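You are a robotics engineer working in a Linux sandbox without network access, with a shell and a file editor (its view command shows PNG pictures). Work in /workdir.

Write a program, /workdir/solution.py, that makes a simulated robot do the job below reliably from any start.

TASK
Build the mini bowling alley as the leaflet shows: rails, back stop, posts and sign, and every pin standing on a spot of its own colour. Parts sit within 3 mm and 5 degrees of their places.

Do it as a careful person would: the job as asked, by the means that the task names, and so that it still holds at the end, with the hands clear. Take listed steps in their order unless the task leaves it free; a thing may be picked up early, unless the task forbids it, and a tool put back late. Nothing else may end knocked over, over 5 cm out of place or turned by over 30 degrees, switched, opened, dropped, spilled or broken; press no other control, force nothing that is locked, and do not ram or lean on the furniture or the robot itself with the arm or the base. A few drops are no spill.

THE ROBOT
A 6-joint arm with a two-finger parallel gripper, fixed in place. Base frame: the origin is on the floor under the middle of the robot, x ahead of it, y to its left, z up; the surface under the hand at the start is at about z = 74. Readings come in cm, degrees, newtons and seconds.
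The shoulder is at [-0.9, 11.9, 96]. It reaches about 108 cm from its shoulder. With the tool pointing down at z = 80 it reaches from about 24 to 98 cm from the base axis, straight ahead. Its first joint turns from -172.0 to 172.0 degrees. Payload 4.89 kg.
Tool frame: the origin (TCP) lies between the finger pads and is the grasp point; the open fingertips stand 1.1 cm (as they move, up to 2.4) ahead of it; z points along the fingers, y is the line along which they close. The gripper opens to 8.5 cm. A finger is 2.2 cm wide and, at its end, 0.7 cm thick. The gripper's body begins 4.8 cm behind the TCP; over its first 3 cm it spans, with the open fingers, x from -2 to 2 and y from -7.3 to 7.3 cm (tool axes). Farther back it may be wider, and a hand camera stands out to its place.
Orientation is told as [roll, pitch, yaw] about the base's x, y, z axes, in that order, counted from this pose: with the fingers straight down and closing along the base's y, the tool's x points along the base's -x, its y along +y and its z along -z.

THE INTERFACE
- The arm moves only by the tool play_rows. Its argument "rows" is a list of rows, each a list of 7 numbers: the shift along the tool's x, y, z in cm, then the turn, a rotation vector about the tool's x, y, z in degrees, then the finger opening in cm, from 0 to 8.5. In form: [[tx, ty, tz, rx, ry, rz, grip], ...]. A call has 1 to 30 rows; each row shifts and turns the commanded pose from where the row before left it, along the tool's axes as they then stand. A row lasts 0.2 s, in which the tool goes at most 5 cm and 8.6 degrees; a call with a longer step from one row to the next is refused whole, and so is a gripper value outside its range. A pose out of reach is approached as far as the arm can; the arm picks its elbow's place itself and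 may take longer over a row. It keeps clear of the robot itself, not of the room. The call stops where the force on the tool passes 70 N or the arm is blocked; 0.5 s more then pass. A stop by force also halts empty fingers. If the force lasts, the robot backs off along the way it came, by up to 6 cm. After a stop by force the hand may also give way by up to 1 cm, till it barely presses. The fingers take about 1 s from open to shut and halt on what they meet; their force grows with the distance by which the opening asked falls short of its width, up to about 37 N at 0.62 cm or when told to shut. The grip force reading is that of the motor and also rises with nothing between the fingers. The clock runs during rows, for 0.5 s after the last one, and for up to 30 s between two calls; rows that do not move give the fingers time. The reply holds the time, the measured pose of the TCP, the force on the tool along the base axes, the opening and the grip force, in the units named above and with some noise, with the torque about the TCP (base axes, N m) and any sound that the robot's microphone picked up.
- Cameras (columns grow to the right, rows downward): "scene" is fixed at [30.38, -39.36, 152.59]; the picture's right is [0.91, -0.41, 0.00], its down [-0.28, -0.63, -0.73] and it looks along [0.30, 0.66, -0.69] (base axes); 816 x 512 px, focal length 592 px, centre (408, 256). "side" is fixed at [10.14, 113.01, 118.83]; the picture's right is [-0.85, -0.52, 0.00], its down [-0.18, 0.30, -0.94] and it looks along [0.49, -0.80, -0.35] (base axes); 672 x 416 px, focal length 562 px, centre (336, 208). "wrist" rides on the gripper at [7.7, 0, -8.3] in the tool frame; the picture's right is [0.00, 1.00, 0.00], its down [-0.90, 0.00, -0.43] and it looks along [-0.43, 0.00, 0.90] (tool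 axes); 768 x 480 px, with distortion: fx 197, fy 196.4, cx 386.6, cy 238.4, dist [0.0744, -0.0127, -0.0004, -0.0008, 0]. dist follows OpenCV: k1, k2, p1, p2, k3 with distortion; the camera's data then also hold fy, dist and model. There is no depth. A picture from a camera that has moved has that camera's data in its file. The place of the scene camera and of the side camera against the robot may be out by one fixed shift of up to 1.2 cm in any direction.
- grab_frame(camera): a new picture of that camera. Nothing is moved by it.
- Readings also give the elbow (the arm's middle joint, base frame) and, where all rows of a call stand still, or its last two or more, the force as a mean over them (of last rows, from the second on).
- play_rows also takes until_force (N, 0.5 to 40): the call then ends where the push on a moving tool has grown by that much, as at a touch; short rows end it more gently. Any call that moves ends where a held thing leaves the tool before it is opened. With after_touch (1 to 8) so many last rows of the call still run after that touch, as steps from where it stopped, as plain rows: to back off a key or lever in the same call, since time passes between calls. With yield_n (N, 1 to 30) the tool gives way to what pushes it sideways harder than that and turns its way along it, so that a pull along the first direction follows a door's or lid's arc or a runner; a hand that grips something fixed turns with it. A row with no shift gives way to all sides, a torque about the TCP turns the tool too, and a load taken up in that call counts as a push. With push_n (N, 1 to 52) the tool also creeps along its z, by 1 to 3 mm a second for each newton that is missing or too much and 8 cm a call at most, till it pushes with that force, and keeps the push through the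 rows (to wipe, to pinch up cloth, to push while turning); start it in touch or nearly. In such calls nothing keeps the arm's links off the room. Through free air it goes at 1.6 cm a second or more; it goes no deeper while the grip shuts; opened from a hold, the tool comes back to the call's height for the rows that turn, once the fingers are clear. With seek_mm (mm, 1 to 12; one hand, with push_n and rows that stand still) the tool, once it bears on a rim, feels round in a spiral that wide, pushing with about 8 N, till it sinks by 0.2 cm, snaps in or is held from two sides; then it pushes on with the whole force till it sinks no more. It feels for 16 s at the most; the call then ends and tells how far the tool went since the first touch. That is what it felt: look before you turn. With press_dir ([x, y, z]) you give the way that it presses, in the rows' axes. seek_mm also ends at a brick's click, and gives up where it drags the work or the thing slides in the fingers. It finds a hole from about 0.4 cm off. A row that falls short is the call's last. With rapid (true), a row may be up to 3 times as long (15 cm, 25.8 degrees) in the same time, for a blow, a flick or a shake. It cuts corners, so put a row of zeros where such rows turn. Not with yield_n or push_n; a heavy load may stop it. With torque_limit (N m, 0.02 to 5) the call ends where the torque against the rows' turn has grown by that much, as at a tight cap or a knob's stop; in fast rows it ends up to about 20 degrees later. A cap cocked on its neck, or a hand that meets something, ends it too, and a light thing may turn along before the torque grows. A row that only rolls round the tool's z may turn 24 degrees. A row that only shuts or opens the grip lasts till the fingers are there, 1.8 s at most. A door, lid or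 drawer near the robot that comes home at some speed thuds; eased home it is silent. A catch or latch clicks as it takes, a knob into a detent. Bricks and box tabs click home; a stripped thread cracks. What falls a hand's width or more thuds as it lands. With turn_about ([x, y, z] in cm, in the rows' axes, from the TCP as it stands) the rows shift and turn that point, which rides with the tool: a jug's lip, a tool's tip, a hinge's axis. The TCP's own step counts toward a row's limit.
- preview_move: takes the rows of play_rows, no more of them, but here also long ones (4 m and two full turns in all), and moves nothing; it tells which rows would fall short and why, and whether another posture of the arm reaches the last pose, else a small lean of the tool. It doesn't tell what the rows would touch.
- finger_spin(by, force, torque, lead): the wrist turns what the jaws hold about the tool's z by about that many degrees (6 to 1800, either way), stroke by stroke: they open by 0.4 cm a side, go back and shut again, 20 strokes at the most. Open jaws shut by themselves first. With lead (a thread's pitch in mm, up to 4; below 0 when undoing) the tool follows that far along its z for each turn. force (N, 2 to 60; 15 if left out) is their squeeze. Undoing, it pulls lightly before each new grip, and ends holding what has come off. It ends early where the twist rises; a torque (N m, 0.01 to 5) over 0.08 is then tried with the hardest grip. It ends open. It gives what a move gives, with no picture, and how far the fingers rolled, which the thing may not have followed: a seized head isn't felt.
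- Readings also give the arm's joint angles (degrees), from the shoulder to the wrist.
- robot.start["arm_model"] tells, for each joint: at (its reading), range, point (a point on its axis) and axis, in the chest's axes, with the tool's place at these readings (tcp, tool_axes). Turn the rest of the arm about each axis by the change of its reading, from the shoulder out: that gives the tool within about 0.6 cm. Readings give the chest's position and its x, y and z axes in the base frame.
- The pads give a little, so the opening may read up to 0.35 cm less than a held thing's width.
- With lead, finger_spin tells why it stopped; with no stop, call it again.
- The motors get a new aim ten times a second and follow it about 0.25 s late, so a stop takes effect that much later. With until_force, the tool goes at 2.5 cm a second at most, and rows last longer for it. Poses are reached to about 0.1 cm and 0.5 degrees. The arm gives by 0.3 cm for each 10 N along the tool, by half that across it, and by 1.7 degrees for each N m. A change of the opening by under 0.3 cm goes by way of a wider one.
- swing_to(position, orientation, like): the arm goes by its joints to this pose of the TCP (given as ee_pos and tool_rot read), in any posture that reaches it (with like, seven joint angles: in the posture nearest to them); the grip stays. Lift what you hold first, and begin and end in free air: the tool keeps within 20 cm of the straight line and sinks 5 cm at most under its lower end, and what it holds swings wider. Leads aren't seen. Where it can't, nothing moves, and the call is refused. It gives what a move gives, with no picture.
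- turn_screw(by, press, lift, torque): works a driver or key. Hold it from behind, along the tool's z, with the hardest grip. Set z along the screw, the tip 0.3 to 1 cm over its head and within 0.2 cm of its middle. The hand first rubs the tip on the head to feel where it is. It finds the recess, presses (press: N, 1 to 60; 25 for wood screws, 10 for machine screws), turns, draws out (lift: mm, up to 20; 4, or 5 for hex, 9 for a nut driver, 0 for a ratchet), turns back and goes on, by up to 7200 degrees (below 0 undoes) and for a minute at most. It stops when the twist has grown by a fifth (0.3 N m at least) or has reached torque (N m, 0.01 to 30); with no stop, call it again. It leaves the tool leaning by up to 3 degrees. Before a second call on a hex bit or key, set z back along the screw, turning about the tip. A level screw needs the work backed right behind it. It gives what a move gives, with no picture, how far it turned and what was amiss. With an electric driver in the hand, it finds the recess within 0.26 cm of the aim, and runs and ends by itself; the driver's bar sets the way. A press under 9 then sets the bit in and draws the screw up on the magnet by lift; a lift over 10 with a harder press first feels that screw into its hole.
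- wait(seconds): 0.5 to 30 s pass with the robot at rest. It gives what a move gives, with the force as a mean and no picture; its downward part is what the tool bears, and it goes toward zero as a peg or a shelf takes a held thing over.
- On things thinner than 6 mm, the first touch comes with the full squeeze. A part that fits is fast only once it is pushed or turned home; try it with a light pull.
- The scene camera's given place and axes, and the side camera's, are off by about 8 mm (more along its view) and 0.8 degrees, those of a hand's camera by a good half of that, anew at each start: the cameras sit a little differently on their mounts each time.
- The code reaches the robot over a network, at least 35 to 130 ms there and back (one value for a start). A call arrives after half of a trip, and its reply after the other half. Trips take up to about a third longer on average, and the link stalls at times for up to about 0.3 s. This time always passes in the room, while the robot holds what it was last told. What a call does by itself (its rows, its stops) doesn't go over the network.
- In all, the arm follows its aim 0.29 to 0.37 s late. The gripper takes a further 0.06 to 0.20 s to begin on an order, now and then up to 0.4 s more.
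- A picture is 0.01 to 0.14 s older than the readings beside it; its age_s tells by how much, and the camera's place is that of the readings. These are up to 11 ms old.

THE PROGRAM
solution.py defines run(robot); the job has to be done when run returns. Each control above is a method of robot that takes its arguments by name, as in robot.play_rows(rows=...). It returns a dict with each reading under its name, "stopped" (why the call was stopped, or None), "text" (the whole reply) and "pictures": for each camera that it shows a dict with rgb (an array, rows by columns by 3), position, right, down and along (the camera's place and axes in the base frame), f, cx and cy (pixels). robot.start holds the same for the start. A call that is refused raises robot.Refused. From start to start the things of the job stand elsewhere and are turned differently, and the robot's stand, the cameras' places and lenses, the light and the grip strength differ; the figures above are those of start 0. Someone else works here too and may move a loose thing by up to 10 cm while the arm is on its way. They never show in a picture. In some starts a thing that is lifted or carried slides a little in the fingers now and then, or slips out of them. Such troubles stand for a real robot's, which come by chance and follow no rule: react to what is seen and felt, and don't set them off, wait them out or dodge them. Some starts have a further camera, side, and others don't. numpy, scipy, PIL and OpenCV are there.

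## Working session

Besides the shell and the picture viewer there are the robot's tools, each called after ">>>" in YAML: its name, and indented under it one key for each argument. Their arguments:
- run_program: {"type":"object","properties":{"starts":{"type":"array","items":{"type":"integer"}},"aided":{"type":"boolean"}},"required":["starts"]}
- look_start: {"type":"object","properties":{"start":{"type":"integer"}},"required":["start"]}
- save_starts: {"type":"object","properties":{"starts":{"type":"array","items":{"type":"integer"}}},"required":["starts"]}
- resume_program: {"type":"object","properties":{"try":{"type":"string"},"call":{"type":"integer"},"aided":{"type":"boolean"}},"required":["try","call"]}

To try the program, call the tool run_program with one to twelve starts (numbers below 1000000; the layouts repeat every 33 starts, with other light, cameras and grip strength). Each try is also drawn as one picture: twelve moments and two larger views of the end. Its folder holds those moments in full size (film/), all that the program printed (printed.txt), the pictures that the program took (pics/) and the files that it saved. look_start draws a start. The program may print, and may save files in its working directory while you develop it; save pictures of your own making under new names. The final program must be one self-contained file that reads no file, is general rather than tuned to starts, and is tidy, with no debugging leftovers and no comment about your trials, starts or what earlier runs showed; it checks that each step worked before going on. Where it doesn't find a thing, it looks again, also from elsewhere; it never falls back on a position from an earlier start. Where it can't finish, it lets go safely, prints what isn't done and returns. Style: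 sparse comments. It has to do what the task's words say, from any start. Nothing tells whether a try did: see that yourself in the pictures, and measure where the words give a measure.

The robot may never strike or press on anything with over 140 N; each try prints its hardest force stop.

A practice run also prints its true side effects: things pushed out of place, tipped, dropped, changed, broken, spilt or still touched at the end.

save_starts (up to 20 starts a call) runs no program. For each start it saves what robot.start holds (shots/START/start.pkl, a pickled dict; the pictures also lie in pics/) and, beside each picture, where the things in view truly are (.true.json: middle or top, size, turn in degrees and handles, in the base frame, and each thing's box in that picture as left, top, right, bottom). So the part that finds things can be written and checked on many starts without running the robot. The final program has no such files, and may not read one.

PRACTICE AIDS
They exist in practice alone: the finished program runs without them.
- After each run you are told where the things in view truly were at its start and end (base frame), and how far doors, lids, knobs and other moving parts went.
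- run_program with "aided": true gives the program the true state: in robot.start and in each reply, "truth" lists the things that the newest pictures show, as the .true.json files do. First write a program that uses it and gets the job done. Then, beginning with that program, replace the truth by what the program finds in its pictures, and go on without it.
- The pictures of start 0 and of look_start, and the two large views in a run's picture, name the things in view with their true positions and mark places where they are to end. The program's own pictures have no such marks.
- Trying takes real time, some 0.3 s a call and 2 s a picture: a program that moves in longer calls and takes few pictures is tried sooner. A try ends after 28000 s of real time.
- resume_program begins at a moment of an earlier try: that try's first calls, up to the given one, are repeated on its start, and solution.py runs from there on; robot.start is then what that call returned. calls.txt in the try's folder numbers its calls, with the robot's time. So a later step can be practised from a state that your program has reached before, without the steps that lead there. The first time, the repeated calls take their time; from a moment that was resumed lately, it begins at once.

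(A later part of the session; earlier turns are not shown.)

```bash
cd /workdir && ls && wc -l p/*.py
```

```text
ba1.py
ba2.py
build.py
cal5.npy
caps.npy
col.py
col2.py
common.py
core.py
dev
e1.py
ed.py
g1.py
g2.py
g3.py
geo.py
lg.sh
mock.py
mon.sh
mount4.npy
mv.py
off.py
or1.py
p
p_bak_ctx8
p_bak_ctx9
pics
reg.py
runs
shots
solution.py
src
start0
t1.py
t10.py
t11.py
t12.py
t13.py
t14.py
t15.py
t16.py
t17.py
t18.py
t19.py
t2.py
t20.py
t21.py
t22.py
t23.py
t24.py
t25.py
t26.py
t27.py
t28.py
t29.py
t3.py
t30.py
t31.py
t32.py
t33.py
t34.py
t35.py
t36.py
t37.py
t38.py
t39.py
t4.py
t40.py
t41.py
t42.py
t43.py
t44.py
t45.py
t5.py
t50.py
t51.py
t52.py
t53.py
t54.py
t55.py
t56.py
t57.py
t58.py
t59.py
t6.py
t60.py
t61.py
t7.py
t8.py
t9.py
tab.py
tab2.py
tl.py
tri.py
v
   319 p/10_base.py
   153 p/20_arm.py
    79 p/30_lane.py
   477 p/40_parts.py
   243 p/50_find.py
   130 p/60_room.py
   622 p/70_job.py
  2023 total
```

```bash
cd /workdir && cat p/10_base.py p/20_arm.py
```

```text
"""Builds the mini bowling alley: rails, back stop, posts, sign, then the pins from the rear row to the front.

Lengths are in cm and angles in degrees. The lane's frame lies in the middle of the board's face, with y toward the
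foul line and z up.
"""
import itertools
from collections import namedtuple

import cv2
import numpy as np
from scipy.ndimage import find_objects, label, uniform_filter1d
from scipy.optimize import least_squares
from scipy.spatial.transform import Rotation

X, Y, Z = np.eye(3)
TABLE, MAT = 74.0, 74.9
ROWS = ('blue', 'green', 'yellow', 'red')


class Trouble(Exception):
    """A step that could not be done."""


# ---------------------------------------------------------------- geometry

def unit(v):
    v = np.asarray(v, float)
    return v / np.maximum(np.linalg.norm(v, axis=-1, keepdims=True), 1e-9)


def norm(v):
    return np.linalg.norm(v, axis=-1)


def turn(rotvec):
    return Rotation.from_rotvec(np.array(rotvec, float), degrees=True).as_matrix()


def rotvec_of(R):
    return Rotation.from_matrix(R).as_rotvec(degrees=True)


def heading(angle):
    a = np.radians(angle)
    return np.stack([np.cos(a), np.sin(a), np.zeros_like(a)], -1)


def bearing(v):
    return np.degrees(np.arctan2(v[..., 1], v[..., 0]))


def angle_between(a, b):
    return np.degrees(np.arccos(np.clip(unit(a) @ unit(b), -1, 1)))


def wrapped(angle):
    return (angle + 180) % 360 - 180


def axes(z, x):
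    """The rotation with this z axis whose x axis is nearest to x."""
    z = unit(z)
    y = unit(np.cross(z, x))
    return np.stack([np.cross(y, z), y, z], -1)


def swing(a, b):
    """The shortest rotation vector that takes direction a to b."""
    return unit(np.cross(a, b)) * angle_between(a, b)


def grid(*ranges):
    return np.stack(np.meshgrid(*ranges, indexing='ij'), -1)


class Pose:
    def __init__(self, p=(0, 0, 0), R=np.eye(3)):
        self.p, self.R = np.array(p, float), np.array(R, float)
        self.x, self.y, self.z = self.R.T

    def __matmul__(self, other):
        return Pose(self.at(other.p), self.R @ other.R)

    def at(self, local):
        return self.p + np.asarray(local, float) @ self.R.T

    def local(self, world):
        return (np.asarray(world, float) - self.p) @ self.R

    def inverse(self):
        return Pose(-self.p @ self.R, self.R.T)

    def moved(self, shift):
        return Pose(self.p + shift, self.R)

    def varied(self, v):
        return self @ Pose(v[:3], turn(v[3:6]))


# ---------------------------------------------------------------- pictures

def strength(chroma, colour):
    """How strongly each pixel has this colour: about 1 on the paint itself, about 0 or less elsewhere."""
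    u, v = chroma[..., 0], chroma[..., 1]
    if colour == 'red':
        return u - np.abs(v)
    if colour == 'yellow':
        return 1.3 * -v - 4 * np.maximum(u + 0.15 * v, 0) - 1.6 * np.maximum(-u - 0.1, 0)
    if colour == 'green':
        return 1.5 * np.minimum(-u, -v)
    if colour == 'blue':
        return 1.5 * np.minimum(-u, v)
    if colour == 'teal':
        return -u - 2 * np.abs(v)
    return 2.5 * np.minimum(u, -v) - 2.5 * np.maximum(np.abs(u + v) - 0.3, 0)


def paint(chroma, colour):
    return np.clip((strength(chroma, colour) - 0.25) / 0.3, 0, 1)


def open_to(chroma, colour):
    """Where no paint of another colour may hide a thing of this colour."""
    return 1 - np.max([paint(chroma, other) for other in ROWS if other != colour], 0)


def tones(rgb):
    """Brightness and two hues, scaled so that a faint change of hue counts."""
    red, green, blue = np.moveaxis(np.log(rgb + 12), -1, 0)
    return np.stack([(red + green + blue) / 3, red - blue, 2 * (red + blue - 2 * green)], -1)


class View:
    """A picture with its lens and its place."""

    def __init__(self, picture):
        self.rgb = picture['rgb'].astype(np.float32)
        R = np.array([picture['right'], picture['down'], picture['along']], float).T
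        self.pose = Pose(picture['position'], Rotation.from_matrix(R).as_matrix())
        self.focal = np.array([picture['f'], picture.get('fy', picture['f'])], float)
        self.centre = np.array([picture['cx'], picture['cy']], float)
        self.dist = np.array(picture.get('dist', np.zeros(5)), float)
        self.clear = np.zeros(self.rgb.shape[:2], np.float32)
        self.clear[3:-3, 3:-3] = 1
        self.tool = None
        self._chroma = None

    def pixel(self, points):
        q = self.pose.local(points)
        depth = np.maximum(q[..., 2], 1e-2)
        x, y = q[..., 0] / depth, q[..., 1] / depth
        k1, k2, p1, p2, k3 = self.dist
        r2 = np.minimum(x * x + y * y, 5.0)
        gain = 1 + r2 * (k1 + r2 * (k2 + r2 * k3))
        xy = np.clip(x * y, -5, 5)
        return np.stack([x * gain + 2 * p1 * xy + p2 * (r2 + 2 * np.minimum(x * x, 5)),
                         y * gain + 2 * p2 * xy + p1 * (r2 + 2 * np.minimum(y * y, 5))], -1) * self.focal + self.centre

    def ray(self, pixels):
        pixels = np.asarray(pixels, float)
        K = np.array([[self.focal[0], 0, self.centre[0]], [0, self.focal[1], self.centre[1]], [0, 0, 1]])
        flat = cv2.undistortPointsIter(pixels.reshape(-1, 1, 2), K, self.dist, None, None, (3, 30, 1e-7))
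        flat = flat.reshape(pixels.shape)
        return unit(np.concatenate([flat, np.ones_like(flat[..., :1])], -1)) @ self.pose.R.T

    def sample(self, image, points):
        return sample(image, self.pixel(points))

    def sees(self, points):
        return self.sample(self.clear, points) > 0.99

    @property
    def chroma(self):
        """Log ratios of red and of blue to green, with the colour cast taken out."""
        if self._chroma is None:
            f = np.log(cv2.GaussianBlur(self.rgb, (0, 0), 0.7) + 4)
            c = f[..., [0, 2]] - f[..., [1]]
            pale = (self.clear > 0) & (f[..., 1] > 4.2) & (np.abs(c[..., 0] - c[..., 1] + 0.03) < 0.22) \
                & (np.abs(c).max(-1) < 0.3)
            self._chroma = c - (np.median(c[pale], 0) if pale.sum() > 500 else np.float32(0.07))
        return self._chroma

    def paint(self, colour, points):
        return paint(self.sample(self.chroma, points), colour)

    def speckle(self):
        """Marks fine two-way texture, such as the flutes in a cardboard edge."""
        corners = np.sqrt(np.abs(cv2.cornerMinEigenVal(cv2.GaussianBlur(np.log(self.rgb[..., 0] + 12), (0, 0), 0.5), 5)))
        floor = 2 * np.median(corners)
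        return np.clip((corners - floor) / (floor + 0.03), 0, 1)

    def lines(self, direction):
        """Marks edges that run along this direction in space, faint ones too."""
        rays = self.pose.p + self.ray(grid(*(np.linspace(0, side - 1, 25) for side in self.clear.shape))[..., ::-1])
        run = cv2.resize(unit(self.pixel(rays + 1e-3 * direction) - self.pixel(rays)).astype(np.float32), self.clear.shape[::-1])
        right, down = np.gradient(cv2.GaussianBlur(tones(self.rgb), (0, 0), 1.0), axis=(1, 0))
        along, total = (cv2.GaussianBlur(energy.sum(-1), (0, 0), 1.0)
                        for energy in ((right * run[..., :1] + down * run[..., 1:]) ** 2, right ** 2 + down ** 2))
        return np.maximum(total - 2 * along, 0) / (total + 6 * np.median(total))

    def straight_map(self):
        """For each pixel of a picture without distortion, its place in this one."""
        rows, columns = self.clear.shape
        flat = (grid(np.arange(rows), np.arange(columns))[..., ::-1] - self.centre) / self.focal
        return self.pixel(self.pose.at(np.dstack([flat, np.ones((rows, columns))]))).astype(np.float32)


class Volume:
    """The mean, over the views that see it, of some picture's value at each cell over a patch of the table."""
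    CELL = 0.4

    def __init__(self, views, value, frame, size, weight=lambda view: view.clear):
        self.frame = frame.moved(-frame.R @ [size[0] / 2, size[1] / 2, 0] - frame.p[2] * Z)
        self.shape = tuple(int(side / self.CELL) for side in size)
        straight = views[0].straight_map()
        self.images = [(view, cv2.remap(np.dstack([value(view) * trust, trust]), straight, None, cv2.INTER_LINEAR))
                       for view, trust in zip(views, map(weight, views))]
        self.levels, self.quorum = {}, min(2.5, 0.7 * len(views))

    def level(self, z):
        key = int(round(z / self.CELL))
        if key not in self.levels:
            total = np.zeros(self.shape + (2,), np.float32)
            for view, image in self.images:
                H = view.pose.R.T @ np.c_[self.frame.y * self.CELL, self.frame.x * self.CELL,
                                          self.frame.at(key * self.CELL * Z) - view.pose.p]
                if view.pose.p[2] > z + 3:
                    H[:2] = H[:2] * view.focal[:, None] + view.centre[:, None] * H[2]
                    total += cv2.warpPerspective(image, H, self.shape[::-1], flags=cv2.INTER_LINEAR | cv2.WARP_INVERSE_MAP)
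            self.levels[key] = total[..., 0] / np.maximum(total[..., 1], self.quorum)
        return self.levels[key]

    def search(self, points, weights, angles, heights, least, apart=2.0):
        """Yields (score, pose) where the weighted points of a model score at least `least`, the best first."""
        pad = int(norm(points[:, :2]).max() / self.CELL) + 2
        poses = [Pose(height * Z, turn(angle * Z)) for height in heights for angle in angles]
        padded, best, which = {}, np.full(self.shape, -1, np.float32), np.zeros(self.shape, int)
        for index, pose in enumerate(poses):
            score = np.zeros(self.shape, np.float32)
            for (i, j, k), weight in zip(np.round(pose.at(points) / self.CELL).astype(int) + [pad, pad, 0], weights):
                if k not in padded:
                    padded[k] = np.pad(self.level(k * self.CELL), pad)
                score = cv2.scaleAdd(padded[k][i:i + self.shape[0], j:j + self.shape[1]], float(weight), score)
            which[score > best] = index
            best = np.maximum(best, score)
        while best.max() >= least:
            cell = peak(best)
            pose = poses[which[cell]].moved(np.r_[cell, 0] * self.CELL)
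            yield float(best[cell]), self.frame @ pose
            for x, y, _ in np.round(pose.at(np.r_[points[weights > 0], [[0, 0, 0]]]) / self.CELL).astype(int):
                cv2.circle(best, (int(y), int(x)), int(apart / self.CELL), -1, -1)


def nearest_views(views, point, count=6):
    near = [view for view in views if view.sees(point) and norm(view.pose.p - point) < 50]
    return sorted(near, key=lambda view: norm(view.pose.p - point))[:count]


def sample(image, pixels):
    flat = np.clip(pixels, -1e4, 1e4).reshape(-1, 2).astype(np.float32)
    padded = np.zeros(((len(flat) // 1024 + 1) * 1024, 2), np.float32)
    padded[:len(flat)] = flat
    values = cv2.remap(image, padded.reshape(-1, 1024, 2), None, cv2.INTER_LINEAR)
    return values.reshape(-1, *image.shape[2:])[:len(flat)].reshape(pixels.shape[:-1] + image.shape[2:])


def disc(radius):
    r = int(np.ceil(radius))
    return (norm(grid(np.arange(-r, r + 1), np.arange(-r, r + 1))) <= radius).astype(np.float32)


def shifted(image, by):
    """The image as seen from cells that lie `by` farther on."""
    return cv2.warpAffine(image, np.float32([[1, 0, -by[1]], [0, 1, -by[0]]]), image.shape[1::-1])


def peak(scores):
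    return np.unravel_index(np.argmax(scores), scores.shape)


def robust_solve(design, target, scale, prior, start):
    """Least squares that shrugs off outliers; `prior` is how far each unknown, begun at `start`, may stray."""
    weight = np.ones(len(target))
    for spread in scale * np.array([4, 2, 1, 1]):
        A = np.r_[design * weight[:, None] / scale, np.diag(1 / np.asarray(prior, float))]
        v = np.linalg.lstsq(A, np.r_[target * weight / scale, -np.asarray(start) / prior], rcond=None)[0]
        weight = 1 / np.sqrt(1 + ((design @ v - target) / spread) ** 2)
    return v, np.abs(design @ v - target)


def meet(origins, rays):
    """The point nearest to these rays, and its distance from each."""
    across = np.eye(3) - rays[:, :, None] * rays[:, None, :]
    point = np.linalg.lstsq(across.sum(0), np.einsum('nij,nj->i', across, origins), rcond=None)[0]
    return point, norm(np.cross(point - origins, rays))


def find_circle(view, centre, radius, spans, least=0.7, slack=0.1):
    """The middle of a level disc near `centre`, at the same height, or None."""
    ring = heading(np.arange(0, 360, 7.5))
    design = np.c_[ring[:, :2], np.ones(len(ring))]
    centre = np.array(centre, float)
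    for span in spans:
        radii = np.linspace(radius - span, radius + span, 31)
        pixels = view.pixel(centre + ring[:, None] * radii[:, None])
        if sample(view.clear, pixels).min() < 0.99:
            return None
        colours = sample(view.rgb, pixels)
        inner, outer = np.median(colours[:, :4].mean(1), 0), colours[:, -4:].mean(1, keepdims=True)
        contrast = norm(inner - outer)
        inside = np.clip(((colours - outer) * (inner - outer)).sum(-1) / (contrast ** 2 + 1), -0.1, 1.1)
        edge = radii[0] + (inside.sum(1) - 0.5) * (radii[1] - radii[0])
        weight = usable = (contrast[:, 0] > 18).astype(float)
        for _ in range(5):
            fit = np.linalg.lstsq(np.r_[design * weight[:, None], [Z]], np.r_[edge * weight, radius], rcond=None)[0]
            miss = np.abs(design @ fit - edge)
            weight = usable / np.sqrt(1 + (miss / 0.03) ** 2)
        centre[:2] += fit[:2]
    return centre if np.mean(usable * (miss < 0.07)) > least and abs(fit[2] - radius) < slack else None


# ---------------------------------------------------------------- the arm

FINGER_BALLS = 22
PAD = np.array([0, 0, 1.0])


def fingertip(opening):
    """How far the fingertips stand ahead of the TCP."""
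    return np.interp(opening, [0, 2, 4, 6, 7.5, 8.5], [2.4, 2.4, 2.25, 1.9, 1.5, 1.1])


def hand_balls(opening):
    """The hand as balls (x, y, z, radius) in the tool's frame; the fingers come first."""
    half, tip = opening / 2, fingertip(opening)
    balls = []
    for side in (-1, 1):
        balls += [(x, side * (half + 0.35), tip - 0.35, 0.35) for x in (-0.75, 0, 0.75)]
        balls += [(x, side * (half + 0.55), tip - z, 0.55) for x in (-0.6, 0.6) for z in (1.1, 1.9, 2.7, 3.5)]
    for side in (-1, 1):
        balls += [(x, side * (half + 1.9), tip - z, 1.15) for x in (-0.6, 0.6) for z in (4.6, 5.9)]
        balls += [(x, side * y, z, 1.5) for x in (-0.5, 0.5) for y in (2.6, 4.8 + half / 4) for z in (-6.0, -7.8)]
    balls += [(0, y, -6.8, 2.0) for y in (-1.5, 1.5)]
    balls += [(0, 0, z, 4.2) for z in (-11, -14, -17, -20)]
    balls += [(x, y, -8.6, 1.9) for x in (5.2, 7.8) for y in (-1.2, 1.2)]
    balls += [(-4.3, y, -8.4, 1.8) for y in (-1, 1)]
    return np.array(balls, float)


class Kinematics:
    """Closed-form reach of the six-joint arm, with its sizes taken from the arm's model."""

    def __init__(self, start):
        model = start['arm_model']
        chest = Pose(start['chest position'], np.array(start['chest axes']).T)
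        base, shoulder, _, elbow, wrist, _, flange = chest.at(model['point'])
        side, down = np.array(model['axis'])[[1, 6]] @ chest.R.T
        tcp = chest.at(model['tcp'])
        self.base = np.r_[base[:2], shoulder[2]]
        self.length = (tcp - wrist) @ down
        centre = tcp - self.length * down
        self.lateral = (centre - base) @ side
        self.link = norm(np.cross(centre - wrist, side))
        upper, lower = norm(np.cross(elbow - shoulder, side)), norm(np.cross(wrist - elbow, side))
        self.span = 25.0, upper + lower - 1.0
        self.roll_zero = 0.0
        self.roll_zero = model['at'][6] - self.solve(tcp, chest.R @ np.array(model['tool_axes']).T)[2]
        self.roll_limit = model['range'][6][1] - 4

    def solve(self, p, R):
        """Reach to spare, the first and the last joint's angles, and the two wrist housings' places."""
        z, y = R[..., 2], R[..., 1]
        centre = p - self.length * z
        out = centre - self.base
        first = bearing(out) - np.degrees(np.arcsin(np.minimum(self.lateral / norm(out[..., :2]), 1)))
        side = heading(first + 90)
        link = unit(np.cross(z, side))
        housing = centre - self.link * link
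        stretch = norm(np.cross(housing - self.base, side))
        spare = np.minimum(self.span[1] - stretch, stretch - self.span[0])
        spare = np.minimum(spare, 40 * (0.88 - np.abs((z * side).sum(-1))))
        roll = np.degrees(np.arctan2((y * link).sum(-1), (y * np.cross(link, z)).sum(-1)))
        return spare, first, wrapped(roll + self.roll_zero), np.stack([centre, housing, housing - 9 * side], -2)

    def spare(self, p, R):
        spare, _, roll, _ = self.solve(p, R)
        return np.minimum(spare, (self.roll_limit - np.abs(roll)) / 2)

    def between(self, a, b, count):
        """Poses from a to b, turning the way that keeps the last joint within its range."""
        lean = swing(a.z, b.z)
        twist = rotvec_of((turn(lean) @ a.R).T @ b.R)[2]
        (_, first_a, roll_a, _), (_, first_b, roll_b, _) = self.solve(a.p, a.R), self.solve(b.p, b.R)
        twist += 360 * np.round((roll_b - roll_a - wrapped(first_b - first_a) - twist) / 360)
        t = np.linspace(0, 1, count + 1)[1:, None]
        return a.p + t * (b.p - a.p), turn(t * lean) @ a.R @ turn(t * twist * Z), norm(lean) + abs(twist)


class Arm:
    def __init__(self, robot):
        self.robot = robot
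        self.kin = Kinematics(robot.start)
        self.read(robot.start)
        self.aim, self.checks, self.grip = self.pose, 1, min(self.opening, 8.5)
        self.mount = self.pose.inverse() @ View(robot.start['pictures']['wrist']).pose

    def read(self, reply):
        R = Rotation.from_euler('xyz', reply['tool_rot'], degrees=True).as_matrix() @ np.diag([-1.0, 1.0, -1.0])
        self.pose = Pose(reply['ee_pos'], R)
        self.opening, self.force = reply['opening'], np.array(reply['ft_force'])
        self.stopped = reply.get('stopped')

    def play(self, rows, **options):
        rows = [[*map(float, row), float(self.grip)] for row in rows]
        self.read(self.robot.play_rows(rows=rows, **options))

    def move(self, *goals, step=3.0, force=None):
        """Goes straight through these poses. Returns False where a touch or a stop ended the move."""
        rows, at = [], self.aim
        for goal in goals:
            sweep = self.kin.between(at, goal, 1)[2]
            count = int(max(norm(goal.p - at.p) / step, sweep / min(7.0, 4 * step))) + 1
            for p, R in zip(*self.kin.between(at, goal, count)[:2]):
                rows.append((np.r_[at.local(p), rotvec_of(at.R.T @ R)], Pose(p, R)))
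                at = rows[-1][1]
            rows += [] if force else [(np.zeros(6), at)]
        for i in range(0, len(rows), 30):
            part = rows[i:i + 30]
            self.play([row for row, _ in part], **({'until_force': force} if force else {}))
            if self.stopped:
                self.aim = self.stop_place([self.aim] + [pose for _, pose in part]) if force else self.pose
                self.checks = min(self.checks, 3 if force else 0)
                return False
            self.aim = part[-1][1]
        if not force:
            self.settle_aim()
        return True

    def stop_place(self, way):
        places = []
        for a, b in zip(way, way[1:]):
            along = unit(b.p - a.p)
            places.append(a.moved(along * np.clip((self.pose.p - a.p) @ along, -0.5, norm(b.p - a.p))))
        return min(places, key=lambda place: norm(place.p - self.pose.p))

    def settle_aim(self):
        """Draws the pose taken for commanded toward the measured one, which scatters about it."""
        off = np.r_[self.aim.local(self.pose.p), rotvec_of(self.aim.R.T @ self.pose.R)]
        self.checks = 1 if norm(off[:3]) > 0.45 or norm(off[3:]) > 1.0 else min(self.checks + 1, 6)
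        self.aim = self.aim.varied(off / self.checks)

    def feel_for_gap(self, push, width):
        self.play(np.zeros((5, 6)), push_n=push, seek_mm=width, press_dir=(-Z @ self.aim.R).tolist())
        self.aim, self.checks = self.pose, 0

    def hand(self, opening):
        self.grip = opening
        self.play(np.zeros((1, 6)))

    def picture(self):
        view = View(self.robot.grab_frame(camera='wrist')['pictures']['wrist'])
        view.tool, view.pose = self.pose, self.pose @ self.mount
        half, tip = self.opening / 2, fingertip(self.opening)
        for side in (-1, 1):
            finger = [(x, side * (half + y), z) for x in (-1.4, 1.4) for y in (-0.3, 1.4) for z in (tip + 0.3, -2)]
            links = [(1.6, side * (half + y), z) for y in (-0.5, 3.6) for z in (tip - 3.6, tip - 5)]
            links += [(x, side * y, -6) for x in (-1, 2.4) for y in (0.5, 8)]
            palm = [(x, side * y, z) for x, z in ((-1, -4.6), (2.2, -4.6), (3, -9)) for y in (0, 8)]
            for corners in (finger, links, palm):
                outline = cv2.convexHull(view.pixel(self.pose.at(corners)).astype(np.int32))
                cv2.fillConvexPoly(view.clear, outline, 0)
        return view
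```

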